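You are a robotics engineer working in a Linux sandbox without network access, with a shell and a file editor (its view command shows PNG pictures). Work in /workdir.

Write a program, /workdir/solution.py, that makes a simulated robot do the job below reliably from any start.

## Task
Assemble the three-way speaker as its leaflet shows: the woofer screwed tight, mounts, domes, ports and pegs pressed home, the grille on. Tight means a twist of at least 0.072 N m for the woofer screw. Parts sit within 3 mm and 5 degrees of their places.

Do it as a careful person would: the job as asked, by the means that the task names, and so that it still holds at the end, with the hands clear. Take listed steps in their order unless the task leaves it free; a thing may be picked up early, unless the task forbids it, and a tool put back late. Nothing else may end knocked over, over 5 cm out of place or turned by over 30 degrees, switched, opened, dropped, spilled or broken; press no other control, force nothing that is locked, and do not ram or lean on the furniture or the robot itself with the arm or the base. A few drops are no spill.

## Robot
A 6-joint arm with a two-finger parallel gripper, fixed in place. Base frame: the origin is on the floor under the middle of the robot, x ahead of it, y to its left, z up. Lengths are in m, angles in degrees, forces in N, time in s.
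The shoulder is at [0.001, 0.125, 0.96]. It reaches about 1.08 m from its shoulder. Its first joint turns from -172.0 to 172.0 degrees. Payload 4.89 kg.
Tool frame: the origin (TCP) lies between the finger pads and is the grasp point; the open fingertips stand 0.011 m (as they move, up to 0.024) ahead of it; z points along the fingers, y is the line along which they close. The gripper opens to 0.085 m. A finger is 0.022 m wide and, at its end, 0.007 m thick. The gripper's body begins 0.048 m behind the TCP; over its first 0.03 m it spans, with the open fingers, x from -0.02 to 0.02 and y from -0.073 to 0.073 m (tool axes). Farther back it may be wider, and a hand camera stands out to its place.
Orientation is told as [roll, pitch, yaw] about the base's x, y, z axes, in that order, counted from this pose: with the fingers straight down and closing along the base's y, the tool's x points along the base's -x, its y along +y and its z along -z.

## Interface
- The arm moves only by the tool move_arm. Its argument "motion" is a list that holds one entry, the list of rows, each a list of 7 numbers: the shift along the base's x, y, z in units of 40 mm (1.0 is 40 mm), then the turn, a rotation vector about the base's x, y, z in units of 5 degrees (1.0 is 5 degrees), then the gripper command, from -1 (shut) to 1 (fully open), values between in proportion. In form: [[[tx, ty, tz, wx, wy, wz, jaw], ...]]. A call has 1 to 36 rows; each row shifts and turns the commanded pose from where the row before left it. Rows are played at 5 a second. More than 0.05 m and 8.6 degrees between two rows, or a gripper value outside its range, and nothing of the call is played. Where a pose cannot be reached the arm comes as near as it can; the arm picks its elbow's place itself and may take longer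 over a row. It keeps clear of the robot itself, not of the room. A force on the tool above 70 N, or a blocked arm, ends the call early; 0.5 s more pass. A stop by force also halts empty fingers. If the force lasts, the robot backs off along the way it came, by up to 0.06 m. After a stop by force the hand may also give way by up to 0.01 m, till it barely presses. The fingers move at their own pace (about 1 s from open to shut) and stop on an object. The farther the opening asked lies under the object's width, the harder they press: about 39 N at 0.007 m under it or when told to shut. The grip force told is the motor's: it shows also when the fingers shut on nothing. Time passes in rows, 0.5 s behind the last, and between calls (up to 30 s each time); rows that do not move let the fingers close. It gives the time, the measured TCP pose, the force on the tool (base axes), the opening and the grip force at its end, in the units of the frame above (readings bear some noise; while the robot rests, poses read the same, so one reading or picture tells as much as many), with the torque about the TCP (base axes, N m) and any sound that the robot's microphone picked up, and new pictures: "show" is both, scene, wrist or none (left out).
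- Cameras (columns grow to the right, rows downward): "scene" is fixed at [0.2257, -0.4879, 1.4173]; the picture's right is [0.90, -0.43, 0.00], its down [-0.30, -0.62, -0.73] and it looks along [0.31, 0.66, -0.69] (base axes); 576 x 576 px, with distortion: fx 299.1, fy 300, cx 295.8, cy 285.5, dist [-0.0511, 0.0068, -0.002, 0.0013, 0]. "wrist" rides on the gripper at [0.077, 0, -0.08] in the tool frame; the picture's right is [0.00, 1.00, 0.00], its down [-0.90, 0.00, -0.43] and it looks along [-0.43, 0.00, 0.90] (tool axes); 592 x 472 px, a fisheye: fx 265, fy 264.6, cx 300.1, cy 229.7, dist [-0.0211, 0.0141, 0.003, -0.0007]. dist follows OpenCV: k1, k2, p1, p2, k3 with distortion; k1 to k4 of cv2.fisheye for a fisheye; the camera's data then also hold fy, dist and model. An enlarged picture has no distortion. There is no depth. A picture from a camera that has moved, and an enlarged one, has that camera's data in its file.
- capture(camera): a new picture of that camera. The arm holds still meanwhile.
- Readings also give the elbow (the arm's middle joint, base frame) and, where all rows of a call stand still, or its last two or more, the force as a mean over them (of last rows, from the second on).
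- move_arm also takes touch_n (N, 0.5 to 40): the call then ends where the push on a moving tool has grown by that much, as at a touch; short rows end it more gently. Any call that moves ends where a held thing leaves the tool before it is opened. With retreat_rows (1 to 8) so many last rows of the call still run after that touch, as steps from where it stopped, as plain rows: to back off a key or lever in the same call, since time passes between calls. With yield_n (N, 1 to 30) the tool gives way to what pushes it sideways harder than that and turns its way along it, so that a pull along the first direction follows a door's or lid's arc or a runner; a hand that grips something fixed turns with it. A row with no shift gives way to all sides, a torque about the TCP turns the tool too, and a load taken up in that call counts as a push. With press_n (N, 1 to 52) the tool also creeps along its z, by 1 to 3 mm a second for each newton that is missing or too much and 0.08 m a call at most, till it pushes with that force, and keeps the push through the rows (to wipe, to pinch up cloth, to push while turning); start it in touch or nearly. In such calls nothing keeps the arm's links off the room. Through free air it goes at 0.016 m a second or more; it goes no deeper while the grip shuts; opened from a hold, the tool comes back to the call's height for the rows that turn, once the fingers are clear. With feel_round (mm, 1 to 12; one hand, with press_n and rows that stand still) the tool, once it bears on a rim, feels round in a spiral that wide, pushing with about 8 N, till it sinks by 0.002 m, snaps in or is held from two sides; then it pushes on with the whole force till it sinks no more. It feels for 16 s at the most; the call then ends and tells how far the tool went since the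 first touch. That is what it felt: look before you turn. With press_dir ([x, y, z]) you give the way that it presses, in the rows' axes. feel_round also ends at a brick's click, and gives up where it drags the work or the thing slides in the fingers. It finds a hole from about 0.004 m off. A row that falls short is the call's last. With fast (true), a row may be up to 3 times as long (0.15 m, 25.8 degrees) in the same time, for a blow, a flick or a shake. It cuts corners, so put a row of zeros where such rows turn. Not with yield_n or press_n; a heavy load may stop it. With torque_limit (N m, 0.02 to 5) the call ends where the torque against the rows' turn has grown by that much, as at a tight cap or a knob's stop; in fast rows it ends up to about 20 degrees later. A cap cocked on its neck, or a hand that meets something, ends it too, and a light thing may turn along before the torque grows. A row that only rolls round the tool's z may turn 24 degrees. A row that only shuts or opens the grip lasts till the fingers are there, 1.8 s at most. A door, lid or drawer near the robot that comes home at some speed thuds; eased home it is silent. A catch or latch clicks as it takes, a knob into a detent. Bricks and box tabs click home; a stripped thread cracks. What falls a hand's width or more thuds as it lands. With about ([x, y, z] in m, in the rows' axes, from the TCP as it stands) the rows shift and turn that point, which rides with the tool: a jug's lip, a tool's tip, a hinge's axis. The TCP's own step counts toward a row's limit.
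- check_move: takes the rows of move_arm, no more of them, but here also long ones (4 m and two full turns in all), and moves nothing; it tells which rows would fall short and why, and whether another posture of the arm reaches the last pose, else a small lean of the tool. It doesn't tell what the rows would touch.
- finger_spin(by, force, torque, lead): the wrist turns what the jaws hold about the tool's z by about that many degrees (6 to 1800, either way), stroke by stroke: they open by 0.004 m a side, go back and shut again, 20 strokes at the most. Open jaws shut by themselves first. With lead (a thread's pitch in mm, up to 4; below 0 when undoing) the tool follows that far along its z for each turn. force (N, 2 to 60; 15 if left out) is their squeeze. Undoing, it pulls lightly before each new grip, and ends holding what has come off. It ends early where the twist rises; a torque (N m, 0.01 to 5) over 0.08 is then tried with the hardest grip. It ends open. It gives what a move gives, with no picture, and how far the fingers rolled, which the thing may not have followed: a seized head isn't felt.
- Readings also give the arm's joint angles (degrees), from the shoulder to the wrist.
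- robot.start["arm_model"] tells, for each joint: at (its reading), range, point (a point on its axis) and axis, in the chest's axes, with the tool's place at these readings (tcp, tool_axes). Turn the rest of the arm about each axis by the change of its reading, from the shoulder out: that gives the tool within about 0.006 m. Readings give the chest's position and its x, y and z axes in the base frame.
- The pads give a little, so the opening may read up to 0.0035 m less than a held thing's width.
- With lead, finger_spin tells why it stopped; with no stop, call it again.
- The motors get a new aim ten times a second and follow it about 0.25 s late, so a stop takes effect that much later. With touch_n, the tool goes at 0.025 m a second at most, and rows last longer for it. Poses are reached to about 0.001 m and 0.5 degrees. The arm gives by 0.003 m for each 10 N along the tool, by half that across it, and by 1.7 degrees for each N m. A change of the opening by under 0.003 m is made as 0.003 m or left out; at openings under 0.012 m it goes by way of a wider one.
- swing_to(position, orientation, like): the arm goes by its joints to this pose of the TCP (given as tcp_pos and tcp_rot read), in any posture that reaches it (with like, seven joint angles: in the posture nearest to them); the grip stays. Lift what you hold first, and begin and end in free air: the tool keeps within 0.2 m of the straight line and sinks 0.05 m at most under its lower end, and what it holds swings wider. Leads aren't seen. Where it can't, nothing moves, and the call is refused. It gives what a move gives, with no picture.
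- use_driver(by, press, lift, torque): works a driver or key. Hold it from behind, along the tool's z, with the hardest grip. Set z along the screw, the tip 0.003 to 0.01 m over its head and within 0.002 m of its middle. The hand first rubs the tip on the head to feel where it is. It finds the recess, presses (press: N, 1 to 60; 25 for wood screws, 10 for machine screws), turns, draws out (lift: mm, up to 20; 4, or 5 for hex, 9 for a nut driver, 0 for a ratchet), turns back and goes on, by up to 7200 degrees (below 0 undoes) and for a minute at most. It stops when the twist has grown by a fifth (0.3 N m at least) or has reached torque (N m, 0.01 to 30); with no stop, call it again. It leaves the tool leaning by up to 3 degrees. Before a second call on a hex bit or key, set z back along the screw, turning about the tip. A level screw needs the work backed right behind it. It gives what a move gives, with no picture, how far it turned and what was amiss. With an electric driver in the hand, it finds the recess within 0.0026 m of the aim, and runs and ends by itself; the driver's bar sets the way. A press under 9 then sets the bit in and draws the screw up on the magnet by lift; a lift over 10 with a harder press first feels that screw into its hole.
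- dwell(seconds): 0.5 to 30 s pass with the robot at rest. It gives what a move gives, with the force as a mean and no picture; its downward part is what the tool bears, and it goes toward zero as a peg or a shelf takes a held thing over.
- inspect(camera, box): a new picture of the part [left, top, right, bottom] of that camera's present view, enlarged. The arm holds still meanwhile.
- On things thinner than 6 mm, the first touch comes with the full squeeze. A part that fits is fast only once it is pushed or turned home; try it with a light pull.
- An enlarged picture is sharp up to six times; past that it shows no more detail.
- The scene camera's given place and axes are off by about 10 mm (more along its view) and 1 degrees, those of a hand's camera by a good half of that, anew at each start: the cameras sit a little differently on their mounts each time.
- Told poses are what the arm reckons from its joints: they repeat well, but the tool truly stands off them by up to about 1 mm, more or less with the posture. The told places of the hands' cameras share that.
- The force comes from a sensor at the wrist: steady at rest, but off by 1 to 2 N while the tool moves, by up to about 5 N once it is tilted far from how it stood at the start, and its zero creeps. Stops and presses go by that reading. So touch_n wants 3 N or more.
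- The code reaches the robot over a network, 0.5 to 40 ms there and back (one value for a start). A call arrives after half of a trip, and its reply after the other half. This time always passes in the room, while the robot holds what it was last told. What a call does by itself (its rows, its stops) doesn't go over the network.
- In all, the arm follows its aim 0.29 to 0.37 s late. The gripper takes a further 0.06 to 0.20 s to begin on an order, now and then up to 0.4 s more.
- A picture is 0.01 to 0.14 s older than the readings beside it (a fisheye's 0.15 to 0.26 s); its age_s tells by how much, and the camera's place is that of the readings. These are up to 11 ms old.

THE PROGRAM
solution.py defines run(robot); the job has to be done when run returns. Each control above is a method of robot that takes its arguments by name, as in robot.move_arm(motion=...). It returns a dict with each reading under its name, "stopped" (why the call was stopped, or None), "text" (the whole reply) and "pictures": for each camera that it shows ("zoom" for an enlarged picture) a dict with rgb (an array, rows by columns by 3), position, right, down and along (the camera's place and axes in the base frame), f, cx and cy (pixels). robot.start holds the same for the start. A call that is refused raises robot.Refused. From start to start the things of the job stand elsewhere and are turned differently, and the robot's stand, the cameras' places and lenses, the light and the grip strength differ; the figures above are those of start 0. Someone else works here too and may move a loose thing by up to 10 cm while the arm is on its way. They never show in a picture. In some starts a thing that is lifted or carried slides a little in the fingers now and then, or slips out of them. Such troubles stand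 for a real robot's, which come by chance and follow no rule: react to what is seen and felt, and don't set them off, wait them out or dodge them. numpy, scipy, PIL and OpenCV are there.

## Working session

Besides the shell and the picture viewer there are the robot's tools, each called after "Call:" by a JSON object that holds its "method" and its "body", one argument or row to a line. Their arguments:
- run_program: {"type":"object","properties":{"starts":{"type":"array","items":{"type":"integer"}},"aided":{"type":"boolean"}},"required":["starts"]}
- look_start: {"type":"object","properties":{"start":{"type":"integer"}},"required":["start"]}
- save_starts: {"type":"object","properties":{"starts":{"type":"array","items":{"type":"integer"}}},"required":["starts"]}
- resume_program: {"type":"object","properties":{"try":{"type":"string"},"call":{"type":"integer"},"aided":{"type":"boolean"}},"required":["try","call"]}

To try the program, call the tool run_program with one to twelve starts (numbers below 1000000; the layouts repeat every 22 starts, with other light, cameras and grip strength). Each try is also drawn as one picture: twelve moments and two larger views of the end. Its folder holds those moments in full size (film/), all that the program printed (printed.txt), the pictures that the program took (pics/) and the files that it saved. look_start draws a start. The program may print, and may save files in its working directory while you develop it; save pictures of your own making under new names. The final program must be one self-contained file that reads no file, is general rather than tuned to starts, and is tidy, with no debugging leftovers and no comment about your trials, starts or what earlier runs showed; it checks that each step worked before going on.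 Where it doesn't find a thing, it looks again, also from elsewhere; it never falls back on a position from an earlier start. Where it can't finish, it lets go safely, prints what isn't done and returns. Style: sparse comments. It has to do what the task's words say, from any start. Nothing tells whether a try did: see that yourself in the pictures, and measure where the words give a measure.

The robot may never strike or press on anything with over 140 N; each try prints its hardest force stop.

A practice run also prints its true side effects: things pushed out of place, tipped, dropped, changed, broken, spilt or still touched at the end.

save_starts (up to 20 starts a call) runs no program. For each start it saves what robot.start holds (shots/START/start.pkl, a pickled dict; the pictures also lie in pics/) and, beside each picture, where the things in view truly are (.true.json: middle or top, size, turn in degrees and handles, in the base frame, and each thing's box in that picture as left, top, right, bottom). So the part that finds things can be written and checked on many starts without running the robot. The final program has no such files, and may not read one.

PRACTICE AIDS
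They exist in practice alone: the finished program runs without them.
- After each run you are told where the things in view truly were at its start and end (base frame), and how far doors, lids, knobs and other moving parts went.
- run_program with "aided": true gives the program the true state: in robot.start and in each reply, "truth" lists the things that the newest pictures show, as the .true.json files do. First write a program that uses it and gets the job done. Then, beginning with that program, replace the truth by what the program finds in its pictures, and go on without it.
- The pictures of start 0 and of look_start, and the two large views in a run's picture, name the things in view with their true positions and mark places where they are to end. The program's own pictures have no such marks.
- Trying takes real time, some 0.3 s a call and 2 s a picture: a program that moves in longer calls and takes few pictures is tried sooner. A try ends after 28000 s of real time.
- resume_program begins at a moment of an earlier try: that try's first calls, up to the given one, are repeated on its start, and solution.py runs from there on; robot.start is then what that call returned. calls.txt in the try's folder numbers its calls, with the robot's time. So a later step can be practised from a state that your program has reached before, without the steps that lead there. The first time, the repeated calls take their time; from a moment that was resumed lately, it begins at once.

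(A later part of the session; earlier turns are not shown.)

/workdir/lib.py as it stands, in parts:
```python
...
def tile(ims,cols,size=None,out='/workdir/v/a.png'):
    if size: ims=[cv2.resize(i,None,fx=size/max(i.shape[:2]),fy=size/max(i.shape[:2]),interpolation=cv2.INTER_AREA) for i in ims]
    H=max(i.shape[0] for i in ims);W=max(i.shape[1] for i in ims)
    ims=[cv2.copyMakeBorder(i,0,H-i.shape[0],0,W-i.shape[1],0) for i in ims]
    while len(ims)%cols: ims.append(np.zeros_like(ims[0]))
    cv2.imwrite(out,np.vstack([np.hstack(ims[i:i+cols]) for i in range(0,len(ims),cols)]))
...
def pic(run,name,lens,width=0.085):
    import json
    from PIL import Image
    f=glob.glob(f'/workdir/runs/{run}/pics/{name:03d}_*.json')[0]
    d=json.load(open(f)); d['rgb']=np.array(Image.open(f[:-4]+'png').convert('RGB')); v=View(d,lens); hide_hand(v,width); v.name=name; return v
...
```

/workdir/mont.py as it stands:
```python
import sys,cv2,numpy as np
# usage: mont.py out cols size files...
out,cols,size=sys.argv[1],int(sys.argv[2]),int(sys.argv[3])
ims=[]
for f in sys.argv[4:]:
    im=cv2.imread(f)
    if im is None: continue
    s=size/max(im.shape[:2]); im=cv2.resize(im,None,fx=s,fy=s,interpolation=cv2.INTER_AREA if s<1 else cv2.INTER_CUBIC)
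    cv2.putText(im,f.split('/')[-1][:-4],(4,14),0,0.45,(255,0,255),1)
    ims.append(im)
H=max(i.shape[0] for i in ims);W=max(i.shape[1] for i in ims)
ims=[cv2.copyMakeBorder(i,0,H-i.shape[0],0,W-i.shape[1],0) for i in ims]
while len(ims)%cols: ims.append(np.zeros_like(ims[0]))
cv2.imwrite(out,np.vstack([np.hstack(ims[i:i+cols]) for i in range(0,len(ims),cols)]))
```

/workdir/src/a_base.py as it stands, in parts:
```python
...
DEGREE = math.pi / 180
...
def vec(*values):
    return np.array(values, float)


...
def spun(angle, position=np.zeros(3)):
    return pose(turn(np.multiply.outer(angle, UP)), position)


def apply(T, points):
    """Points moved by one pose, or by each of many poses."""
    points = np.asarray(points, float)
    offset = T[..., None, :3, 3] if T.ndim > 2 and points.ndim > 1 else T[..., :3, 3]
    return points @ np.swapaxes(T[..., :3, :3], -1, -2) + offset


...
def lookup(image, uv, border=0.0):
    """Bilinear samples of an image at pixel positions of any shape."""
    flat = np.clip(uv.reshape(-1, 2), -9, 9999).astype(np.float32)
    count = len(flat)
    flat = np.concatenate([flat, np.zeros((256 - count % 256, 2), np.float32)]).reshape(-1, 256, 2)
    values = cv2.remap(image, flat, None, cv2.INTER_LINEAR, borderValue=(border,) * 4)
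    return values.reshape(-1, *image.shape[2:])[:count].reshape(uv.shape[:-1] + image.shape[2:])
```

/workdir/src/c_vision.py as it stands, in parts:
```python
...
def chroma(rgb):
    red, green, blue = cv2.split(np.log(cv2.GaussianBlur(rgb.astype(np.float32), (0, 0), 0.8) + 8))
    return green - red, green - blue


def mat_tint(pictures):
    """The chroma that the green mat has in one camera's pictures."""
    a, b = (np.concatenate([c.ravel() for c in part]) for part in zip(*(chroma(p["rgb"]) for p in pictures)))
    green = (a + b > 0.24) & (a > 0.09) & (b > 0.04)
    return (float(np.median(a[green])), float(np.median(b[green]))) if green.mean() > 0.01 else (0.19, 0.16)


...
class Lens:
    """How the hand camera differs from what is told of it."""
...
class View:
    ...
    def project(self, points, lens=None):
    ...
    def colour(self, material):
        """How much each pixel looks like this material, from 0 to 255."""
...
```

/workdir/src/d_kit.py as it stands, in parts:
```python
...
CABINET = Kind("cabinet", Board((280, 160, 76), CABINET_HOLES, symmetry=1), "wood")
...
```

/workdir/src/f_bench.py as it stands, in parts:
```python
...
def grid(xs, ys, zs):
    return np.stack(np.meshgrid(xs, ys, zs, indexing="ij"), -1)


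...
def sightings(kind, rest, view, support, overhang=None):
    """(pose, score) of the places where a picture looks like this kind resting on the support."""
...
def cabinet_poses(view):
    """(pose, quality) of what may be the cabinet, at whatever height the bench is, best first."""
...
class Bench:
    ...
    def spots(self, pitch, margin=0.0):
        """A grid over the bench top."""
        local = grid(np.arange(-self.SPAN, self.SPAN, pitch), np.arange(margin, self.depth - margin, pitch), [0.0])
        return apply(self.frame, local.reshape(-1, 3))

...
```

Call:
{"method": "run_program", "body": {
  "starts": [156,157,158,159,160,162]
}}

```text
start 156: the program ran to its end; ended at 1526 s after 754 calls; force stops 0; side effects: none; picture: runs/061_start156/film.png
truly, at the start (base frame, m): three-way cabinet middle [0.736, 0.235, 0.758], turned 46.0 degrees; square woofer middle [0.913, 0.173, 0.753], turned 42.0 degrees; slatted grille middle [0.476, 0.472, 0.725], turned -45.0 degrees; woofer screw middle [0.851, -0.132, 0.723], turned -51.0 degrees; midrange mount middle [0.484, 0.144, 0.74], turned -131.0 degrees; dome midrange middle [0.81, 0.059, 0.739], turned -14.0 degrees; tweeter mount middle [0.675, 0.449, 0.735], turned 43.0 degrees; dome tweeter middle [0.856, -0.012, 0.734], turned -167.0 degrees; bass port middle [0.551, 0.075, 0.736], turned -7.0 degrees; bass port middle [0.626, -0.005, 0.736], turned -3.0 degrees; grille peg middle [0.542, 0.257, 0.727], turned -116.0 degrees; grille peg middle [0.25, 0.325, 0.727], turned -148.0 degrees; grille peg middle [0.388, 0.482, 0.727], turned 46.0 degrees; grille peg middle [0.394, 0.245, 0.727], turned -72.0 degrees; screw block middle [0.753, -0.081, 0.73], turned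 -45.0 degrees
truly, at the end (base frame, m): three-way cabinet middle [0.734, 0.235, 0.758], turned 45.0 degrees; square woofer middle [0.69, 0.191, 0.785], turned 46.0 degrees; slatted grille middle [0.734, 0.235, 0.831], turned -135.0 degrees; midrange mount middle [0.751, 0.252, 0.782], turned 131.0 degrees; dome midrange middle [0.751, 0.252, 0.795], turned 1.0 degrees; tweeter mount middle [0.804, 0.306, 0.787], turned 27.0 degrees; dome tweeter middle [0.804, 0.306, 0.8], turned -136.0 degrees; bass port middle [0.817, 0.249, 0.778], turned 121.0 degrees; bass port middle [0.747, 0.318, 0.778], turned 120.0 degrees; grille peg middle [0.598, 0.192, 0.812], turned 131.0 degrees; grille peg middle [0.692, 0.1, 0.812], turned 29.0 degrees; grille peg middle [0.87, 0.278, 0.812], turned 68.0 degrees; leaflet middle [0.918, 0.44, 0.853], turned -46.0 degrees; peg block middle [0.395, 0.302, 0.73], turned -58.0 degrees
stopped in row 6: the held thing left the tool; trying again
the screw is not tight; trying again
stopped in row 4: the held thing left the tool; trying again
The speaker is assembled.

start 157: the program ran to its end; ended at 1323 s after 667 calls; force stops 0; side effects: none; picture: runs/061_start157/film.png
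truly, at the start (base frame, m): three-way cabinet middle [0.795, 0.421, 0.758], turned 133.0 degrees; square woofer middle [0.884, 0.203, 0.753], turned -121.0 degrees; slatted grille middle [0.551, 0.661, 0.725], turned -42.0 degrees; midrange mount middle [0.593, 0.326, 0.74], turned 132.0 degrees; dome midrange middle [0.683, 0.088, 0.739], turned 180.0 degrees; tweeter mount middle [0.507, 0.292, 0.735], turned 112.0 degrees; dome tweeter middle [0.676, 0.225, 0.734], turned -58.0 degrees; bass port middle [0.595, 0.194, 0.736], turned -67.0 degrees; bass port middle [0.626, 0.26, 0.736], turned -138.0 degrees; grille peg middle [0.57, 0.434, 0.727], turned -25.0 degrees; grille peg middle [0.695, 0.321, 0.727], turned 104.0 degrees; grille peg middle [0.516, 0.75, 0.737], turned -149.0 degrees; grille peg middle [0.303, 0.465, 0.727], turned 37.0 degrees; screw block middle [0.788, 0.096, 0.73], turned -45.0 degrees
truly, at the end (base frame, m): three-way cabinet middle [0.789, 0.424, 0.758], turned 133.0 degrees; square woofer middle [0.832, 0.378, 0.785], turned -137.0 degrees; slatted grille middle [0.79, 0.423, 0.831], turned -47.0 degrees; midrange mount middle [0.773, 0.441, 0.782], turned 115.0 degrees; dome midrange middle [0.773, 0.441, 0.795], turned -153.0 degrees; tweeter mount middle [0.721, 0.497, 0.787], turned 125.0 degrees; dome tweeter middle [0.721, 0.497, 0.8], turned -46.0 degrees; bass port middle [0.779, 0.507, 0.778], turned -122.0 degrees; bass port middle [0.707, 0.44, 0.778], turned -107.0 degrees; grille peg middle [0.655, 0.471, 0.812], turned -61.0 degrees; grille peg middle [0.752, 0.561, 0.812], turned 163.0 degrees; leaflet middle [0.981, 0.581, 0.853], turned -49.0 degrees; electric cross screwdriver middle [0.994, 0.129,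 0.879], turned 54.0 degrees; cross screwdriver middle [1.042, 0.196, 0.821], turned 54.0 degrees; way bar (green end pushed in: it drives in; red: o middle [0.998, 0.126, 0.828], slid to 0.005 (shut -0.005, open 0.005); electric cross screwdriver shaft middle [0.993, 0.129, 0.775], turned to 0.0 degrees (shut 0.0, open 360.0)
truly, parts that move: way bar (green end pushed in: it drives in; red: o slides from -5 (shut) to 5 (open) mm: 5 at the start, 5 to 5 on the way, 5 at the end; electric cross screwdriver shaft turns from 0 (shut) to 360 (open) degrees: 0 at the start, 0 to 0 on the way, 0 at the end
the screw is not tight; trying again
The speaker is assembled.

start 158: the program ran to its end; ended at 1427 s after 742 calls; force stops 0; side effects: none; picture: runs/061_start158/film.png
truly, at the start (base frame, m): three-way cabinet middle [0.799, 0.458, 0.758], turned 146.0 degrees; square woofer middle [1.031, 0.345, 0.753], turned -77.0 degrees; slatted grille middle [0.533, 0.685, 0.725], turned -46.0 degrees; woofer screw middle [0.73, 0.193, 0.723], turned -111.0 degrees; woofer screw middle [0.683, 0.284, 0.723], turned 142.0 degrees; woofer screw middle [0.772, 0.236, 0.723], turned -75.0 degrees; midrange mount middle [0.571, 0.382, 0.74], turned 26.0 degrees; dome midrange middle [0.854, 0.226, 0.739], turned -54.0 degrees; tweeter mount middle [0.661, 0.334, 0.735], turned -34.0 degrees; dome tweeter middle [0.928, 0.136, 0.734], turned 100.0 degrees; bass port middle [0.599, 0.272, 0.736], turned 32.0 degrees; bass port middle [0.935, 0.033, 0.736], turned -95.0 degrees; grille peg middle [0.55, 0.552, 0.737], turned -122.0 degrees; grille peg middle [0.529, 0.5, 0.727], turned -133.0 degrees; grille peg middle [0.655, 0.193, 0.727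], turned 112.0 degrees; grille peg middle [0.716, 0.269, 0.727], turned -172.0 degrees
truly, at the end (base frame, m): three-way cabinet middle [0.795, 0.456, 0.758], turned 146.0 degrees; square woofer middle [0.846, 0.421, 0.785], turned -34.0 degrees; slatted grille middle [0.795, 0.456, 0.831], turned -34.0 degrees; midrange mount middle [0.775, 0.47, 0.782], turned 21.0 degrees; dome midrange middle [0.775, 0.47, 0.795], turned -43.0 degrees; tweeter mount middle [0.712, 0.513, 0.787], turned -24.0 degrees; dome tweeter middle [0.712, 0.513, 0.8], turned 138.0 degrees; bass port middle [0.711, 0.454, 0.778], turned 129.0 degrees; bass port middle [0.766, 0.535, 0.778], turned -82.0 degrees; grille peg middle [0.728, 0.582, 0.812], turned -155.0 degrees; leaflet middle [1.006, 0.636, 0.853], turned -46.0 degrees; electric cross screwdriver middle [1.042, 0.123, 0.879], turned 39.0 degrees
truly, parts that move: way bar (green end pushed in: it drives in; red: o slides from -5 (shut) to 5 (open) mm: 5 at the start, 5 to 5 on the way, 5 at the end; electric cross screwdriver shaft turns from 0 (shut) to 360 (open) degrees: 0 at the start, 0 to 0 on the way, 0 at the end
stopped in row 4: the held thing left the tool; trying again
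The speaker is assembled.

start 159: the program ran to its end; ended at 1351 s after 676 calls; force stops 0; side effects: none; picture: runs/061_start159/film.png
truly, at the start (base frame, m): three-way cabinet middle [0.742, 0.318, 0.758], turned -45.0 degrees; square woofer middle [1.001, 0.23, 0.753], turned -152.0 degrees; slatted grille middle [0.532, 0.561, 0.725], turned -44.0 degrees; midrange mount middle [0.542, 0.315, 0.74], turned -48.0 degrees; dome midrange middle [0.802, 0.106, 0.739], turned -37.0 degrees; tweeter mount middle [0.893, 0.192, 0.735], turned 136.0 degrees; dome tweeter middle [0.921, 0.077, 0.734], turned 45.0 degrees; bass port middle [0.599, 0.259, 0.736], turned 21.0 degrees; bass port middle [0.75, -0.052, 0.735], turned 169.0 degrees; grille peg middle [0.508, 0.658, 0.737], turned 23.0 degrees; grille peg middle [0.429, 0.3, 0.727], turned -85.0 degrees; grille peg middle [0.566, 0.172, 0.727], turned -162.0 degrees; grille peg middle [0.499, 0.236, 0.727], turned -45.0 degrees; screw block middle [0.788, 0.025, 0.73], turned -45.0 degrees; peg block middle [0.424, 0.396, 0.73], turned -45.0 degrees
truly, at the end (base frame, m): three-way cabinet middle [0.738, 0.318, 0.758], turned -46.0 degrees; square woofer middle [0.695, 0.363, 0.785], turned -135.0 degrees; slatted grille middle [0.739, 0.318, 0.831], turned -46.0 degrees; midrange mount middle [0.755, 0.301, 0.782], turned -64.0 degrees; dome midrange middle [0.755, 0.301, 0.795], turned -23.0 degrees; tweeter mount middle [0.808, 0.247, 0.787], turned 136.0 degrees; dome tweeter middle [0.808, 0.247, 0.8], turned 61.0 degrees; bass port middle [0.821, 0.304, 0.778], turned 131.0 degrees; bass port middle [0.751, 0.235, 0.778], turned 136.0 degrees; grille peg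 middle [0.874, 0.274, 0.812], turned -91.0 degrees; grille peg middle [0.779, 0.182, 0.812], turned -110.0 degrees; leaflet middle [0.874, 0.591, 0.853], turned -46.0 degrees; screw block middle [0.788, 0.025, 0.73], turned -45.0 degrees; peg block middle [0.424, 0.396, 0.73], turned -45.0 degrees
the screw was not gripped; trying again
The speaker is assembled.

start 160: the program ran to its end; ended at 297 s after 102 calls; force stops 0; side effects: none; picture: runs/061_start160/film.png
truly, at the start (base frame, m): three-way cabinet middle [0.749, 0.474, 0.758], turned -40.0 degrees; square woofer middle [0.926, 0.315, 0.753], turned -165.0 degrees; slatted grille middle [0.533, 0.726, 0.725], turned -39.0 degrees; midrange mount middle [0.346, 0.661, 0.74], turned 135.0 degrees; dome midrange middle [0.796, 0.25, 0.739], turned -43.0 degrees; tweeter mount middle [0.619, 0.404, 0.735], turned -4.0 degrees; dome tweeter middle [0.892, 0.154, 0.734], turned 134.0 degrees; bass port middle [0.498, 0.391, 0.736], turned 20.0 degrees; bass port middle [0.706, 0.279, 0.736], turned 63.0 degrees; grille peg middle [0.516, 0.643, 0.737], turned -146.0 degrees; grille peg middle [0.663, 0.68, 0.737], turned 177.0 degrees; grille peg middle [0.532, 0.43, 0.727], turned 160.0 degrees; grille peg middle [0.576, 0.318, 0.727], turned -156.0 degrees; black terminal nut middle [0.276, 0.813, 0.73], turned -45.0 degrees; peg block middle [0.424, 0.537, 0.73], turned -45.0 degrees; red terminal nut middle [0.226, 0.863, 0.73], turned -45.0 degrees
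truly, at the end (base frame, m): three-way cabinet middle [0.749, 0.474, 0.758], turned -40.0 degrees; square woofer middle [0.926, 0.315, 0.753], turned -165.0 degrees; slatted grille middle [0.533, 0.726, 0.725], turned -39.0 degrees; midrange mount middle [0.346, 0.661, 0.74], turned 135.0 degrees; dome midrange middle [0.796, 0.25, 0.739], turned -43.0 degrees; tweeter mount middle [0.619, 0.404, 0.735], turned -4.0 degrees; dome tweeter middle [0.892, 0.154, 0.734], turned 134.0 degrees; bass port middle [0.498, 0.391, 0.736], turned 20.0 degrees; bass port middle [0.706, 0.279, 0.736], turned 63.0 degrees; grille peg middle [0.516, 0.643, 0.737], turned -146.0 degrees; grille peg middle [0.663, 0.68, 0.737], turned 177.0 degrees; grille peg middle [0.532, 0.43, 0.727], turned 160.0 degrees; grille peg middle [0.576, 0.318, 0.727], turned -156.0 degrees
the arm fell short; trying again
the arm fell short; trying again
the arm fell short; trying again
the arm fell short; trying again
the arm fell short; trying again
the arm fell short; trying again
the arm fell short; trying again
the arm fell short; trying again
the arm fell short; trying again
the arm fell short; trying again
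the arm fell short; trying again
the arm fell short
Not done: woofer seated, screw 1 set in, screw 2 set in, screw 3 set in, screw 4 set in, screw 1 tight, screw 2 tight, screw 3 tight, screw 4 tight, midrange mount home, tweeter mount home, midrange dome home, tweeter dome home, port 1 home, port 2 home, peg 1 home, peg 2 home, peg 3 home, peg 4 home, grille home

start 162: the program ran to its end; ended at 1434 s after 711 calls; force stops 0; side effects: none; picture: runs/061_start162/film.png
truly, at the start (base frame, m): three-way cabinet middle [0.741, 0.428, 0.758], turned -44.0 degrees; square woofer middle [0.887, 0.265, 0.753], turned -21.0 degrees; slatted grille middle [0.48, 0.694, 0.725], turned -36.0 degrees; woofer screw middle [0.498, 0.33, 0.723], turned -124.0 degrees; midrange mount middle [0.573, 0.387, 0.74], turned -100.0 degrees; dome midrange middle [0.66, 0.203, 0.739], turned -131.0 degrees; tweeter mount middle [0.401, 0.397, 0.735], turned 159.0 degrees; dome tweeter middle [0.905, 0.1, 0.734], turned 105.0 degrees; bass port middle [0.62, 0.292, 0.736], turned -32.0 degrees; bass port middle [0.716, 0.258, 0.736], turned 158.0 degrees; grille peg middle [0.505, 0.706, 0.736], turned 9.0 degrees; grille peg middle [0.681, 0.634, 0.727], turned -114.0 degrees; grille peg middle [0.573, 0.588, 0.737], turned -5.0 degrees; grille peg middle [0.575, 0.628, 0.737], turned -111.0 degrees
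truly, at the end (base frame, m): three-way cabinet middle [0.74, 0.428, 0.758], turned -43.0 degrees; square woofer middle [0.695, 0.471, 0.785], turned -44.0 degrees; slatted grille middle [0.74, 0.428, 0.831], turned -43.0 degrees; midrange mount middle [0.757, 0.411, 0.782], turned -114.0 degrees; dome midrange middle [0.757, 0.411, 0.795], turned -114.0 degrees; tweeter mount middle [0.813, 0.359, 0.787], turned 146.0 degrees; dome tweeter middle [0.813, 0.359, 0.8], turned 122.0 degrees; bass port middle [0.823, 0.417, 0.778], turned -120.0 degrees; bass port middle [0.756, 0.346, 0.778], turned 138.0 degrees; grille peg middle [0.877, 0.389, 0.812], turned -118.0 degrees; grille peg middle [0.786, 0.293, 0.812], turned -149.0 degrees; leaflet middle [0.861, 0.675, 0.853], turned -45.0 degrees; electric cross screwdriver middle [1.007, 0.177, 0.879], turned 16.0 degrees; screw block middle [0.753, 0.131, 0.73], turned -45.0 degrees
truly, parts that move: electric cross screwdriver shaft turns from 0 (shut) to 360 (open) degrees: 0 at the start, 0 to 0 on the way, 0 at the end
stopped in row 4: the held thing left the tool; trying again
the woofer was not gripped; trying again
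The speaker is assembled.
```

View /workdir/runs/061_start160/film.png

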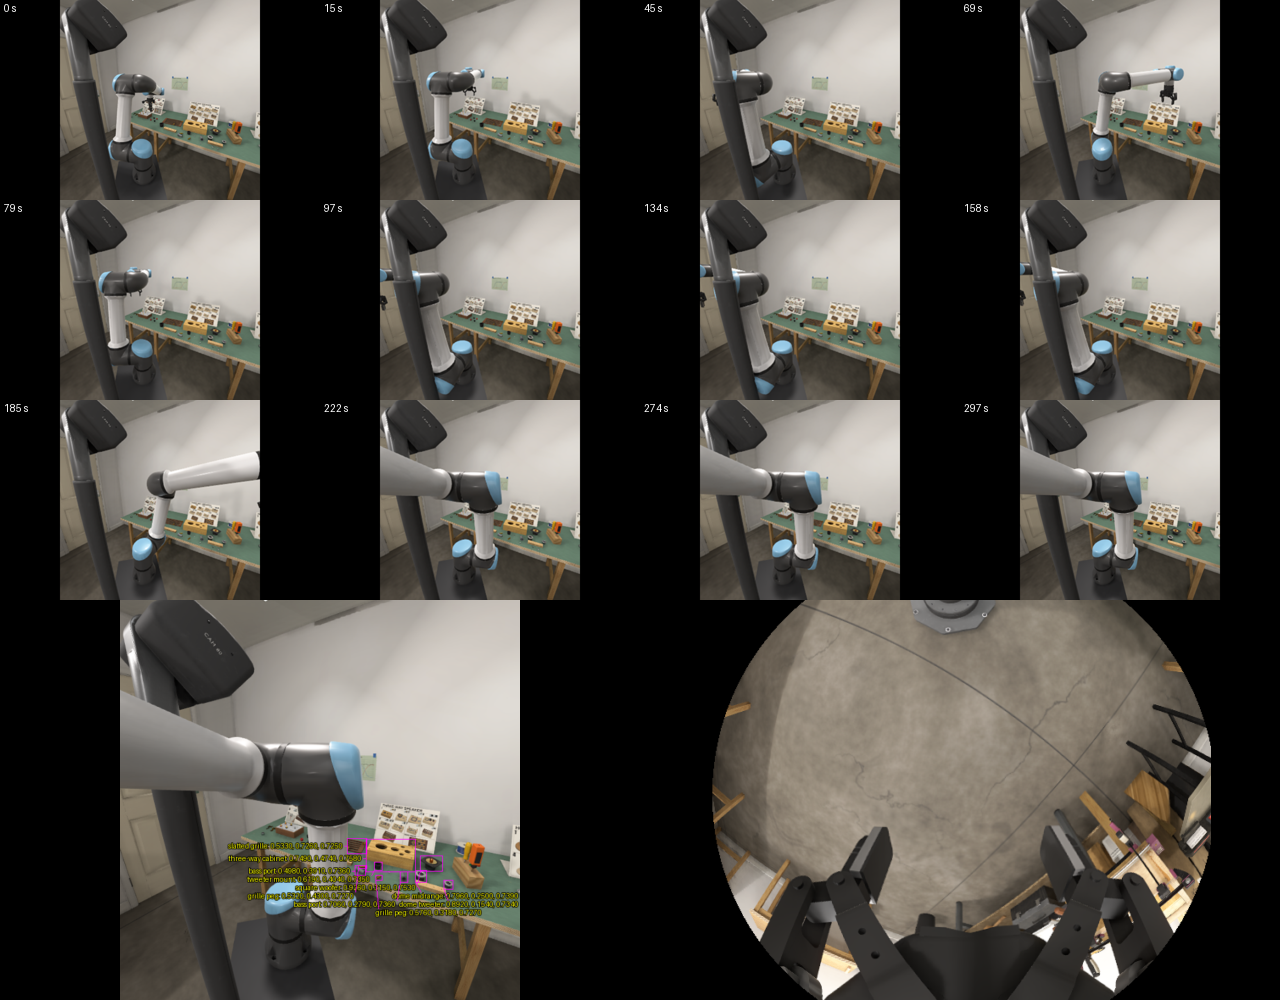

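```bash
cd /workdir; tr '\n' ';' < runs/061_start160/calls.txt | sed 's/ s move_arm/m/g; s/ s capture/C/g; s/ s inspect/I/g'; echo; ls runs/061_start160/pics | grep json | tr '\n' ' '; python3 - <<'E'
import glob,json
for f in sorted(glob.glob('/workdir/runs/061_start160/pics/*wrist.json')):
    d=json.load(open(f)); print(f[-14:],d['position'],d['along'],d['right'])
E
```

```text
1 0.1C;2 7.5m;3 7.5C;4 14.7I;5 17.6m;6 17.6C;7 26.3I;8 26.4I;9 26.5I;10 30.8m;11 30.8C;12 38.7I;13 38.8I;14 44.5m;15 44.5C;16 59.9m;17 59.9C;18 68.5I;19 68.7I;20 68.8I;21 73.9m;22 73.9C;23 79.0I;24 79.1I;25 79.3I;26 82.2m;27 82.2C;28 91.3I;29 91.5I;30 91.6I;31 96.9m;32 97.9m;33 98.9m;34 99.9m;35 99.9C;36 110.5m;37 110.5C;38 120.5m;39 121.3m;40 122.0m;41 122.8m;42 122.8C;43 134.2m;44 134.2C;45 144.6m;46 145.4m;47 146.2m;48 147.0m;49 147.0C;50 158.2m;51 158.2C;52 169.7m;53 169.7C;54 185.3m;55 189.5m;56 190.5m;57 191.4m;58 192.4m;59 192.4C;60 201.0m;61 201.0C;62 211.2m;63 211.2C;64 222.0m;65 223.0m;66 224.0m;67 225.0m;68 225.0C;69 233.1m;70 233.9m;71 234.7m;72 235.5m;73 235.5C;74 243.5m;75 244.3m;76 245.1m;77 245.8m;78 245.9C;79 254.0m;80 254.8m;81 255.5m;82 256.3m;83 256.3C;84 263.9m;85 264.7m;86 265.5m;87 266.3m;88 266.3C;89 274.3m;90 275.1m;91 275.9m;92 276.7m;93 276.7C;94 284.3m;95 285.1m;96 285.9m;97 286.7m;98 286.7C;99 294.3m;100 295.1m;101 295.9m;102 296.7m;
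000_scene.json 000_wrist.json 001_wrist.json 004_wrist.json 005_zoom.json 008_wrist.json 009_zoom.json 011_zoom.json 012_zoom.json 014_wrist.json 015_zoom.json 017_zoom.json 020_wrist.json 023_wrist.json 024_zoom.json 026_zoom.json 027_zoom.json 030_wrist.json 031_zoom.json 033_zoom.json 034_zoom.json 036_wrist.json 037_zoom.json 039_zoom.json 040_zoom.json 046_wrist.json 049_wrist.json 055_wrist.json 058_wrist.json 064_wrist.json 067_wrist.json 070_wrist.json 077_wrist.json 080_wrist.json 082_wrist.json 088_wrist.json 094_wrist.json 099_wrist.json 105_wrist.json 110_wrist.json 116_wrist.json 121_wrist.json 000_wrist.json [0.1163, 0.6069, 1.0814] [0.4293, -0.002, -0.9031] [0.0004, 1.0, -0.0021]
001_wrist.json [0.1162, 0.6069, 1.0813] [0.4291, -0.0024, -0.9032] [0.0009, 1.0, -0.0024]
004_wrist.json [0.1719, 0.5082, 1.2596] [0.1039, 0.4735, -0.8746] [-0.977, 0.2131, -0.0006]
008_wrist.json [-0.0973, 0.4961, 1.2591] [-0.1486, 0.4673, -0.8715] [-0.9528, -0.3038, -0.0004]
014_wrist.json [0.4114, 0.3855, 1.2605] [0.3279, 0.3572, -0.8746] [-0.7388, 0.674, -0.0018]
020_wrist.json [-0.3236, 0.35, 1.2603] [-0.3602, 0.3282, -0.8732] [-0.6734, -0.7393, -0.0]
023_wrist.json [0.5557, 0.158, 1.2602] [0.4661, 0.1465, -0.8726] [-0.3048, 0.9525, -0.0028]
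030_wrist.json [0.0354, 0.5194, 1.2604] [-0.0205, 0.4854, -0.8741] [-0.9989, -0.0465, -0.0023]
036_wrist.json [0.2998, 0.462, 1.2605] [0.2222, 0.4333, -0.8734] [-0.8894, 0.4571, 0.0005]
046_wrist.json [-0.414, 0.213, 1.2607] [-0.4424, 0.1944, -0.8755] [-0.4072, -0.9133, 0.003]
049_wrist.json [-0.4152, 0.2132, 1.2728] [-0.4441, 0.1952, -0.8744] [-0.4074, -0.9133, 0.003]
055_wrist.json [-0.4147, 0.212, 1.2719] [-0.4517, 0.1976, -0.87] [-0.4074, -0.9133, 0.0041]
058_wrist.json [-0.4148, 0.2119, 1.2844] [-0.4448, 0.196, -0.8739] [-0.4073, -0.9133, 0.0025]
064_wrist.json [-0.4143, 0.2094, 1.2853] [-0.4448, 0.1961, -0.8739] [-0.407, -0.9134, 0.0022]
067_wrist.json [-0.4154, 0.2097, 1.2967] [-0.4461, 0.2007, -0.8722] [-0.3992, -0.9169, -0.0068]
070_wrist.json [-0.2469, 0.4197, 1.2968] [-0.2851, 0.3951, -0.8733] [-0.8069, -0.5907, -0.0038]
077_wrist.json [-0.0404, -0.5089, 1.2964] [-0.1003, -0.4798, -0.8717] [0.9806, -0.196, -0.0049]
080_wrist.json [-0.0408, -0.5089, 1.308] [-0.1004, -0.4794, -0.8718] [0.9806, -0.196, -0.0051]
082_wrist.json [0.2277, -0.4921, 1.3094] [0.1582, -0.4624, -0.8724] [0.9471, 0.3208, 0.0017]
088_wrist.json [-0.0401, -0.5102, 1.3092] [-0.0951, -0.4764, -0.8741] [0.9807, -0.1953, -0.0002]
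094_wrist.json [-0.0398, -0.5096, 1.311] [-0.0974, -0.4839, -0.8697] [0.9807, -0.1957, -0.0009]
099_wrist.json [-0.0398, -0.5096, 1.311] [-0.0974, -0.4839, -0.8697] [0.9807, -0.1957, -0.0009]
105_wrist.json [-0.0398, -0.5096, 1.311] [-0.0974, -0.4839, -0.8697] [0.9807, -0.1957, -0.001]
110_wrist.json [-0.0398, -0.5096, 1.311] [-0.0974, -0.4839, -0.8697] [0.9807, -0.1957, -0.0009]
116_wrist.json [-0.0398, -0.5096, 1.311] [-0.0974, -0.4839, -0.8697] [0.9807, -0.1957, -0.0009]
121_wrist.json [-0.0398, -0.5096, 1.311] [-0.0974, -0.4839, -0.8697] [0.9807, -0.1957, -0.001]
```

Call:
{"method": "save_starts", "body": {
  "starts": [160]
}}

```text
shots/160: start.pkl, pics/000_scene.true.json, pics/000_wrist.true.json
```

```bash
cd /workdir; P=runs/061_start160/pics; python3 mont.py v/m.jpg 4 400 $P/001_wrist.png $P/004_wrist.png $P/014_wrist.png $P/023_wrist.png $P/015_zoom.png $P/024_zoom.png $P/026_zoom.png $P/036_wrist.png; cat src/c_vision.py | sed -n 1,120p; grep -n -A32 "^def cabinet_poses" src/*.py; grep -n -A28 "^def sightings" src/*.py
```

```text
# ---------------------------------------------------------------- pictures and outline fitting

def told_camera(picture):
    return pose(axes(vec(*picture["along"]), vec(*picture["right"])), picture["position"])


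def chroma(rgb):
    red, green, blue = cv2.split(np.log(cv2.GaussianBlur(rgb.astype(np.float32), (0, 0), 0.8) + 8))
    return green - red, green - blue


def mat_tint(pictures):
    """The chroma that the green mat has in one camera's pictures."""
    a, b = (np.concatenate([c.ravel() for c in part]) for part in zip(*(chroma(p["rgb"]) for p in pictures)))
    green = (a + b > 0.24) & (a > 0.09) & (b > 0.04)
    return (float(np.median(a[green])), float(np.median(b[green]))) if green.mean() > 0.01 else (0.19, 0.16)


@dataclass
class Lens:
    """How the hand camera differs from what is told of it."""
    tint: tuple
    correction: np.ndarray = field(default_factory=pose)
    gain: float = 1.0
    mount: np.ndarray = field(default_factory=lambda: CAMERA_MOUNT)     # its told pose in the tool's frame


class View:
    """A picture, the pose of its camera, and the part of it that is not hidden."""

    def __init__(self, picture, lens):
        self.rgb, self.lens = np.asarray(picture["rgb"]), lens
        self.told = told_camera(picture)
        self.focal = vec(picture["f"], picture.get("fy", picture["f"]))
        self.centre = vec(picture["cx"], picture["cy"]) - 0.5
        self.fisheye = picture["dist"] if picture.get("model") == "fisheye" else None
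        self.clear = np.pad(np.ones(np.array(self.rgb.shape[:2]) - 6, np.uint8), 3)
        if self.fisheye is not None:
            rows, columns = np.indices(self.clear.shape)
            self.clear[np.hypot(columns - self.centre[0], rows - self.centre[1]) > 1.06 * self.focal[0]] = 0
        self.colours = {}

    @property
    def camera(self):
        return self.told @ self.lens.correction

    @property
    def eye(self):
        return self.camera[:3, 3]

    def project(self, points, lens=None):
        lens = lens or self.lens
        local = apply(inverse(self.told @ lens.correction), points)
        xy = local[..., :2] / np.maximum(local[..., 2:], 1e-4)
        if self.fisheye is not None:
            radius = np.maximum(norm(xy), 1e-9)
            theta = np.arctan(radius)
            xy = xy * (theta / radius * np.polyval([*self.fisheye[::-1], 1], theta ** 2))[..., None]
        return np.clip(xy * self.focal * lens.gain + self.centre, -5000, 5000)

    def sees(self, points):
        return lookup(self.clear, self.project(points)) > 0

    def pixel_size(self, point):
        local = apply(inverse(self.camera), point)
        return (max(local[2], 1e-3) if self.fisheye is None else norm(local)) / self.focal[0]

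    def cover(self, image, points, value):
        cv2.fillConvexPoly(image, cv2.convexHull(np.round(self.project(points)).astype(np.int32)), value)

    def colour(self, material):
        """How much each pixel looks like this material, from 0 to 255."""
        if (material, self.lens.tint) not in self.colours:
            a, b = (channel - offset for channel, offset in zip(chroma(self.rgb), self.lens.tint))
            mat = ramp(np.hypot(a, b), 0.1, 0.06)
            grey = ramp(a, -0.04, -0.11) * ramp(a, -0.33, -0.27) * ramp(b, 0.05, -0.02)
            glare = ramp(self.rgb[..., 0].astype(np.float32), 235, 248)
            light = self.rgb[..., 1].astype(np.float32)
            light /= (light * mat).sum() / mat.sum() if mat.mean() > 0.02 else 125
            grey_light, greys, mats = (cv2.blur(image, (121, 121)) for image in (light * grey, grey, mat))
            shade = (grey_light + 0.075) / (greys + 0.15) * ramp(mats, 0.2, 0.05) + 0.01
            shares = {"mat": mat, "grey": grey, "black": grey * ramp(light, 1.0, 0.8), "brass": ramp(b, 0.25, 0.6),
                      "steel": np.maximum(grey * ramp(light / shade, 1.1, 1.35), 0.5 * (1 - mat)),
                      "walnut": ramp(a, -0.3, -0.44) * ramp(b, 0.3, 0.2),
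                      "wood": np.maximum(ramp(a, -0.2, -0.28) * ramp(b, 0.03, 0.1), glare * ramp(b, 0.06, 0.14))}
            self.colours[material, self.lens.tint] = (255 * shares[material]).astype(np.uint8)
        return self.colours[material, self.lens.tint]

    def shows(self, material, points):
        return lookup(self.colour(material) * self.clear, self.project(points)) / np.float32(255)

    @lru_cache(maxsize=12)
    def slope(self, blur):
        """Derivatives along the columns and rows of brightness and two colour differences."""
        rgb = cv2.GaussianBlur(self.rgb.astype(np.float32), (0, 0), blur)
        light = rgb.mean(2)
        scale = 260 / (light + 40)
        tones = np.dstack([130 * np.log(light + 40), (rgb[..., 0] - rgb[..., 1]) * scale,
                           (rgb[..., 2] - rgb[..., 1]) * scale * 0.6])
        return [(cv2.Scharr(tones, -1, *order, scale=blur) / 2).astype(np.int16) for order in ((1, 0), (0, 1))]


class Edges:
    """The picture's edges along the normals of a model's outline."""

    def __init__(self, view, shape, T, reach, occluders=()):
        points, tangents = shape.outline(apply(inverse(T), view.eye))
        points, tangents = apply(T, points), tangents @ T[:3, :3].T
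        keep = view.sees(points)
        for other in occluders:
            keep[keep] = other.unhidden(points[keep], view.eye)
        self.view, self.points = view, points[keep]
        self.uv = view.project(self.points)
        self.normals = unit(view.project(self.points + 1e-4 * tangents[keep]) - self.uv)[:, ::-1] * vec(1, -1)
        self.step = 0.5 if reach < 12 else 1.0
        half = int(reach / self.step) + 2
        self.offsets = np.arange(-half, half + 1) * self.step
        spots = self.uv[:, None] + self.offsets[:, None] * self.normals[:, None]
src/f_bench.py:65:def cabinet_poses(view):
src/f_bench.py-66-    """(pose, quality) of what may be the cabinet, at whatever height the bench is, best first."""
src/f_bench.py-67-    seen = [entry for height in np.arange(0.6, 0.9, 0.03)
src/f_bench.py-68-            for entry in sightings(CABINET, 0, view, lambda spots: np.full(spots.shape[:-1], height))]
src/f_bench.py-69-    fits = [fit(CABINET.shape, T @ spun(half_turn), [view], on_plane(0.01, 0.05, 0.02))
src/f_bench.py-70-            for T, _ in sorted(seen, key=second, reverse=True)[:8] for half_turn in (0, math.pi)]
src/f_bench.py-71-    return sorted(fits, key=second, reverse=True)
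src/f_bench.py-72-
src/f_bench.py-73-
src/f_bench.py-74-def share_of(material, points, views):
src/f_bench.py-75-    return float(np.median([view.shows(material, points).sum() / max(view.sees(points).sum(), 1) for view in views]))
src/f_bench.py-76-
src/f_bench.py-77-
src/f_bench.py-78-def match_colour(thing, views, twists):
src/f_bench.py-79-    """The pose near the thing's own at which the most of it has its colour in all the pictures."""
src/f_bench.py-80-    arms, random = thing.skin[::len(thing.skin) // 80 + 1] - thing.centre, np.random.default_rng(0)
src/f_bench.py-81-    states = np.zeros((1, len(twists)))
src/f_bench.py-82-    for scatter in (1, 0.5, 0.25, 0.12):
src/f_bench.py-83-        states = np.repeat(states, 600 // len(states), 0)
src/f_bench.py-84-        states = states + scatter * random.normal(size=states.shape)
src/f_bench.py-85-        moves = states @ twists
src/f_bench.py-86-        points = apply(pose(turn(moves[:, 3:]), thing.centre + moves[:, :3]), arms)
src/f_bench.py-87-        score = sum(np.where(view.sees(points), view.shows(thing.kind.colour, points), 0.7).mean(1) for view in views)
src/f_bench.py-88-        states = states[np.argsort(0.004 * dot(states, states) - score)[:15]]
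src/f_bench.py-89-    return twisted(thing.T, states[0] @ twists, thing.centre)
src/f_bench.py-90-
src/f_bench.py-91-
src/f_bench.py-92-class Bench:
src/f_bench.py-93-    """The bench top, the things on it that are recognised, and the space that the others may fill."""
src/f_bench.py-94-    CELL, SPAN, TALLEST = 0.006, 0.78, 0.33
src/f_bench.py-95-    ORIGIN = vec(-SPAN, -0.06, 0)
src/f_bench.py-96-
src/f_bench.py-97-    def __init__(self, cabinet, base, views):
src/f_bench.py:36:def sightings(kind, rest, view, support, overhang=None):
src/f_bench.py-37-    """(pose, score) of the places where a picture looks like this kind resting on the support."""
src/f_bench.py-38-    cell, height, kernels = templates(kind, rest)
src/f_bench.py-39-    below = view.eye[2] - support(view.eye[None])[0]
src/f_bench.py-40-    middle = view.eye + view.camera[:3, 2] * below / max(-view.camera[2, 2], 0.4)
src/f_bench.py-41-    extent = min(400 * view.pixel_size(middle), 0.8)
src/f_bench.py-42-    span = np.linspace(-extent, extent, 40)
src/f_bench.py-43-    coarse = grid(middle[0] + span, middle[1] + span, middle[2:]).reshape(-1, 3)
src/f_bench.py-44-    coarse = coarse[view.sees(coarse)]
src/f_bench.py-45-    if not len(coarse):
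src/f_bench.py-46-        return []
src/f_bench.py-47-    low, high = coarse.min(0) - kind.shape.radius, coarse.max(0) + kind.shape.radius
src/f_bench.py-48-    spots = grid(np.arange(low[0], high[0], cell), np.arange(low[1], high[1], cell), [0.0])[:, :, 0]
src/f_bench.py-49-    spots[..., 2] = support(spots)
src/f_bench.py-50-    image = view.shows(kind.colour, spots + UP * height)
src/f_bench.py-51-    if image.sum() < 0.3 * (kernels[0][1] > 0).sum():
src/f_bench.py-52-        return []
src/f_bench.py-53-    floor = image * overhang(view, spots + UP * height) if overhang else 0 * image
src/f_bench.py-54-    scores = np.array([cv2.filter2D(image - floor, -1, kernel, borderType=cv2.BORDER_CONSTANT)
src/f_bench.py-55-                       + (0.55 * cv2.filter2D(floor, -1, np.maximum(kernel, 0)) if floor.any() else 0)
src/f_bench.py-56-                       for _, kernel in kernels])
src/f_bench.py-57-    best, which = scores.max(0), scores.argmax(0)
src/f_bench.py-58-    size = len(kernels[0][1]) // 3 | 1
src/f_bench.py-59-    peaks = np.argwhere((best >= ndimage.maximum_filter(best, size))
src/f_bench.py-60-                        & (best > np.maximum(ndimage.minimum_filter(best, size) + 0.01, 0.15)))
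src/f_bench.py-61-    T = shifted(kind.rests[rest], -level(apply(kind.rests[rest], kind.shape.middle)))
src/f_bench.py-62-    return [(spun(kernels[which[i, j]][0], spots[i, j]) @ T, best[i, j]) for i, j in peaks]
src/f_bench.py-63-
src/f_bench.py-64-
```

View /workdir/v/m.jpg

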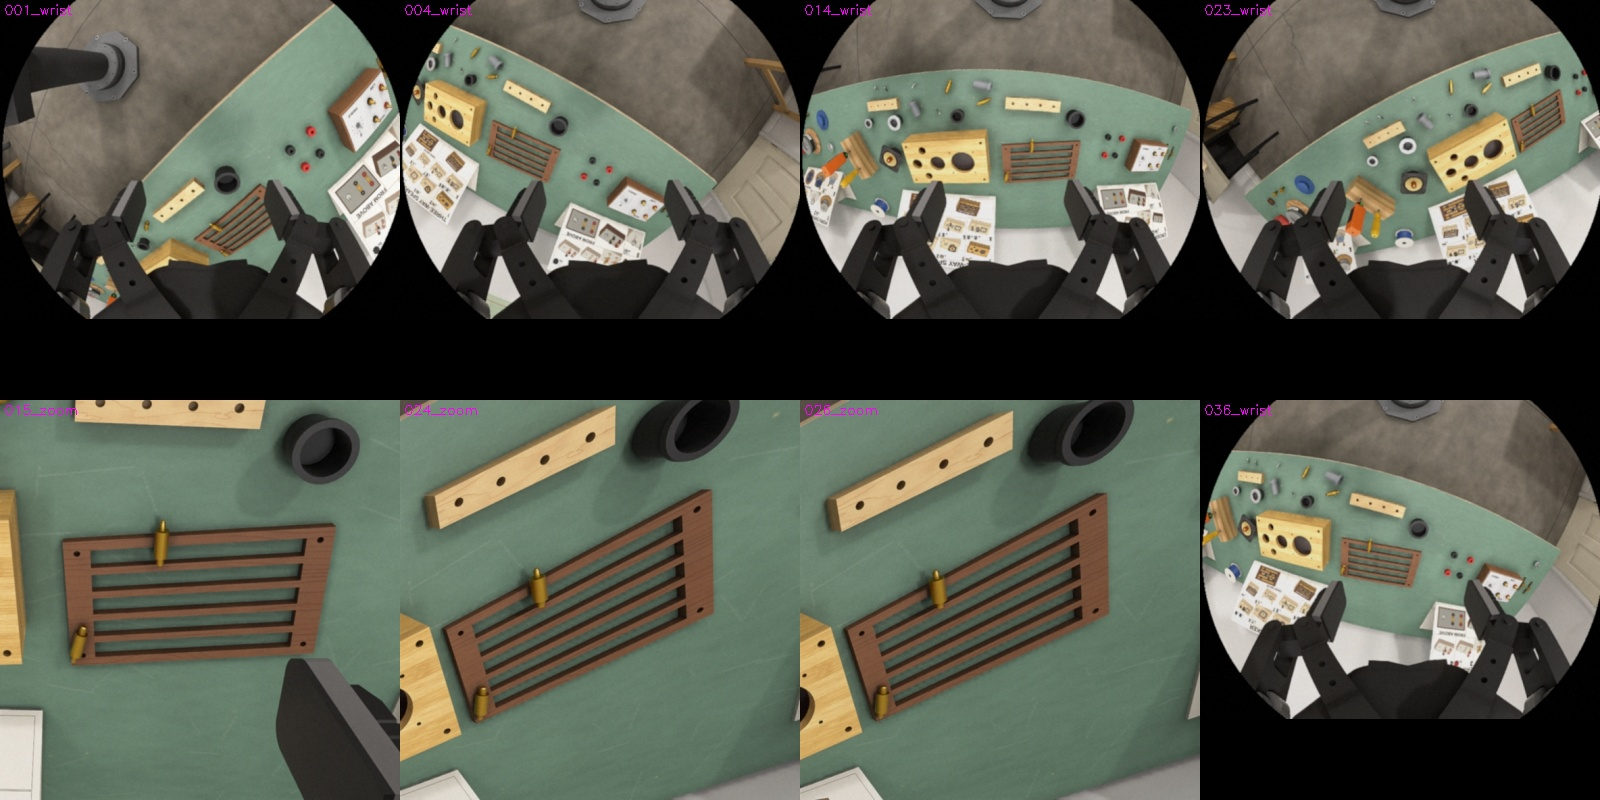

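```bash
cd /workdir; sed -n 1,35p src/f_bench.py; cat > t102.py <<'E'
from lib import *
ims=[]
for n in (4,14,23,36):
    lens=Lens((0.19,0.16)); v=pic('061_start160',n,lens); lens.tint=mat_tint([{'rgb':v.rgb}])
    seen=[(T,s,h) for h in np.arange(0.6,0.9,0.03) for T,s in sightings(CABINET,0,v,lambda spots: np.full(spots.shape[:-1],h))]
    seen.sort(key=second,reverse=True)
    print(n,'tint',lens.tint,len(seen)); print('  ',[(tuple(map(float,T[:3,3].round(2))),float(round(s,2))) for T,s,h in seen[:14]])
    print('  fits',[(tuple(map(float,T[:3,3].round(2))),float(round(q,2))) for T,q in cabinet_poses(v)[:5]])
    top=spun(-40*DEGREE,vec(.749,.474,.72)); P=apply(top,grid(np.arange(-.13,.13,.01),np.arange(-.07,.07,.01),[.076]).reshape(-1,3))
    a,b=(lookup(c-o,v.project(P)) for c,o in zip(chroma(v.rgb),lens.tint)); print('   a',np.percentile(a,[10,30,50,70,90]),'b',np.percentile(b,[10,30,50,70,90]),'rgb',np.median(lookup(v.rgb,v.project(P)),0))
    ims+=[np.dstack([v.colour('wood')]*3)]
tile(ims,4,400)
E
export OMP_NUM_THREADS=1 OPENBLAS_NUM_THREADS=1; time python3 t102.py
```

```text
# ---------------------------------------------------------------- what is on the bench

def grid(xs, ys, zs):
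    return np.stack(np.meshgrid(xs, ys, zs, indexing="ij"), -1)


@cache
def templates(kind, rest):
    """The cell size, the height of the outline, and (yaw, kernel) of a kind seen from above."""
    shape, T = kind.shape, kind.rests[rest]
    lying = abs(T[2, 2]) < 0.7
    cell, margin = np.clip(shape.radius / 12, 0.001, 0.004), max(0.003, 0.1 * min(shape.width, 0.1))
    span = np.arange(-int((shape.radius + margin) / cell), int((shape.radius + margin) / cell) + 1) * cell
    skin, middle = apply(T, shape.skin), apply(T, shape.middle)
    spread = norm(skin[:, :2] - middle[:2])
    height = middle[2] if lying else skin[spread > 0.85 * spread.max(), 2].max()
    period, steps = (2 * math.pi, 20) if lying else (2 * math.pi / max(shape.symmetry, 1), 1)
    if shape.symmetry:
        steps = int(period * shape.radius / 0.018) + 1
    levels = np.linspace(0, 2 * middle[2], 13) if isinstance(shape, Lathe) else [height - 0.001]
    points, kernels = grid(span, span, levels), []
    for yaw in np.arange(steps) * period / steps:
        distance = shape.distance(apply(inverse(spun(yaw) @ shifted(T, -level(middle))), points)).min(-1)
        inside, around = distance <= 0.0002, (distance > cell / 2) & (distance < margin + cell / 2)
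        kernels.append((yaw, (inside / inside.sum() - around / around.sum()).astype(np.float32)))
    return cell, height, kernels


def landing(eye, points, height):
    """Where the lines of sight through these points meet a level plane."""
    return eye + (points - eye) * ((eye[2] - height) / np.maximum(eye[2] - points[..., 2:], 1e-6))


4 tint (0.17380905151367188, 0.138685941696167) 124
   [((0.64, 0.48, 0.78), 0.5699999928474426), ((0.62, 0.48, 0.81), 0.5199999809265137), ((0.53, 0.71, 0.66), 0.44999998807907104), ((0.56, 0.51, 0.84), 0.4099999964237213), ((0.5, 0.71, 0.69), 0.4000000059604645), ((0.68, 0.49, 0.75), 0.36000001430511475), ((0.53, 0.51, 0.87), 0.3400000035762787), ((0.71, 0.5, 0.72), 0.3400000035762787), ((0.47, 0.7, 0.72), 0.33000001311302185), ((0.74, 0.51, 0.69), 0.3199999928474426), ((0.73, 0.47, 0.66), 0.3100000023841858), ((0.55, 0.73, 0.63), 0.30000001192092896), ((0.63, 0.5, 0.72), 0.30000001192092896), ((0.47, 0.62, 0.72), 0.28999999165534973)]
  fits [((0.53, 0.72, 0.65), 0.43), ((0.51, 0.72, 0.67), 0.4), ((0.53, 0.72, 0.66), 0.4), ((0.51, 0.72, 0.67), 0.37), ((0.65, 0.45, 0.81), 0.31)]
   a [-0.3757 -0.3105 -0.2959 -0.2796 -0.2519] b [0.1822 0.2314 0.257  0.2813 0.3089] rgb [235. 205. 134.]
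14 tint (0.17326116561889648, 0.1388692855834961) 124
   [((0.69, 0.45, 0.78), 0.49000000953674316), ((0.71, 0.46, 0.75), 0.47999998927116394), ((0.65, 0.47, 0.81), 0.46000000834465027), ((0.53, 0.72, 0.66), 0.4300000071525574), ((1.03, 0.2, 0.75), 0.4300000071525574), ((1.0, 0.21, 0.78), 0.41999998688697815), ((1.22, 0.13, 0.72), 0.41999998688697815), ((1.26, 0.12, 0.69), 0.4000000059604645), ((1.1, 0.22, 0.66), 0.38999998569488525), ((1.18, 0.15, 0.75), 0.3799999952316284), ((1.06, 0.23, 0.69), 0.3799999952316284), ((0.52, 0.7, 0.69), 0.3700000047683716), ((1.02, 0.16, 0.69), 0.3700000047683716), ((0.72, 0.46, 0.72), 0.3700000047683716)]
  fits [((0.53, 0.72, 0.65), 0.42), ((0.53, 0.72, 0.65), 0.4), ((0.67, 0.46, 0.79), 0.31), ((0.67, 0.46, 0.79), 0.31), ((0.65, 0.47, 0.82), 0.28)]
   a [-0.359  -0.3086 -0.2867 -0.2699 -0.2349] b [0.1008 0.2082 0.2446 0.2658 0.3073] rgb [231. 203. 133.]
23 tint (0.17200183868408203, 0.13854742050170898) 119
   [((0.53, 0.71, 0.66), 0.4699999988079071), ((0.68, 0.41, 0.81), 0.4399999976158142), ((0.69, 0.43, 0.78), 0.4300000071525574), ((0.53, 0.68, 0.69), 0.4000000059604645), ((0.66, 0.4, 0.84), 0.38999998569488525), ((0.73, 0.45, 0.69), 0.38999998569488525), ((0.72, 0.36, 0.84), 0.3799999952316284), ((1.18, 0.2, 0.66), 0.36000001430511475), ((0.74, 0.46, 0.66), 0.36000001430511475), ((1.05, 0.19, 0.75), 0.36000001430511475), ((1.14, 0.2, 0.69), 0.36000001430511475), ((1.14, 0.19, 0.6), 0.36000001430511475), ((1.08, 0.2, 0.72), 0.3499999940395355), ((0.53, 0.74, 0.63), 0.3499999940395355)]
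  fits [((0.54, 0.7, 0.66), 0.43), ((0.54, 0.69, 0.67), 0.42), ((0.53, 0.71, 0.66), 0.41), ((0.53, 0.7, 0.67), 0.4), ((0.68, 0.42, 0.82), 0.27)]
   a [-0.3919 -0.2921 -0.2782 -0.2533 -0.2279] b [0.0997 0.1935 0.2286 0.2603 0.2875] rgb [230. 205. 135.]
36 tint (0.17279314994812012, 0.1385207176208496) 115
   [((0.67, 0.47, 0.78), 0.5400000214576721), ((0.69, 0.47, 0.75), 0.46000000834465027), ((0.53, 0.72, 0.66), 0.4300000071525574), ((0.64, 0.46, 0.81), 0.4300000071525574), ((0.6, 0.49, 0.84), 0.4000000059604645), ((0.51, 0.7, 0.69), 0.3799999952316284), ((1.12, 0.19, 0.63), 0.36000001430511475), ((1.17, 0.17, 0.6), 0.3499999940395355), ((0.73, 0.47, 0.66), 0.3400000035762787), ((1.07, 0.2, 0.66), 0.33000001311302185), ((0.72, 0.49, 0.72), 0.33000001311302185), ((0.75, 0.47, 0.63), 0.33000001311302185), ((0.92, 0.25, 0.75), 0.33000001311302185), ((0.84, 0.4, 0.69), 0.3199999928474426)]
  fits [((0.53, 0.72, 0.65), 0.49), ((0.53, 0.72, 0.65), 0.47), ((0.53, 0.71, 0.67), 0.41), ((0.52, 0.72, 0.67), 0.39), ((0.65, 0.48, 0.79), 0.33)]
   a [-0.3648 -0.2943 -0.2798 -0.2636 -0.2354] b [0.1426 0.2088 0.2424 0.2643 0.2958] rgb [231. 206. 136.]
real	1m10.010s
user	1m7.290s
sys	0m1.742s
```

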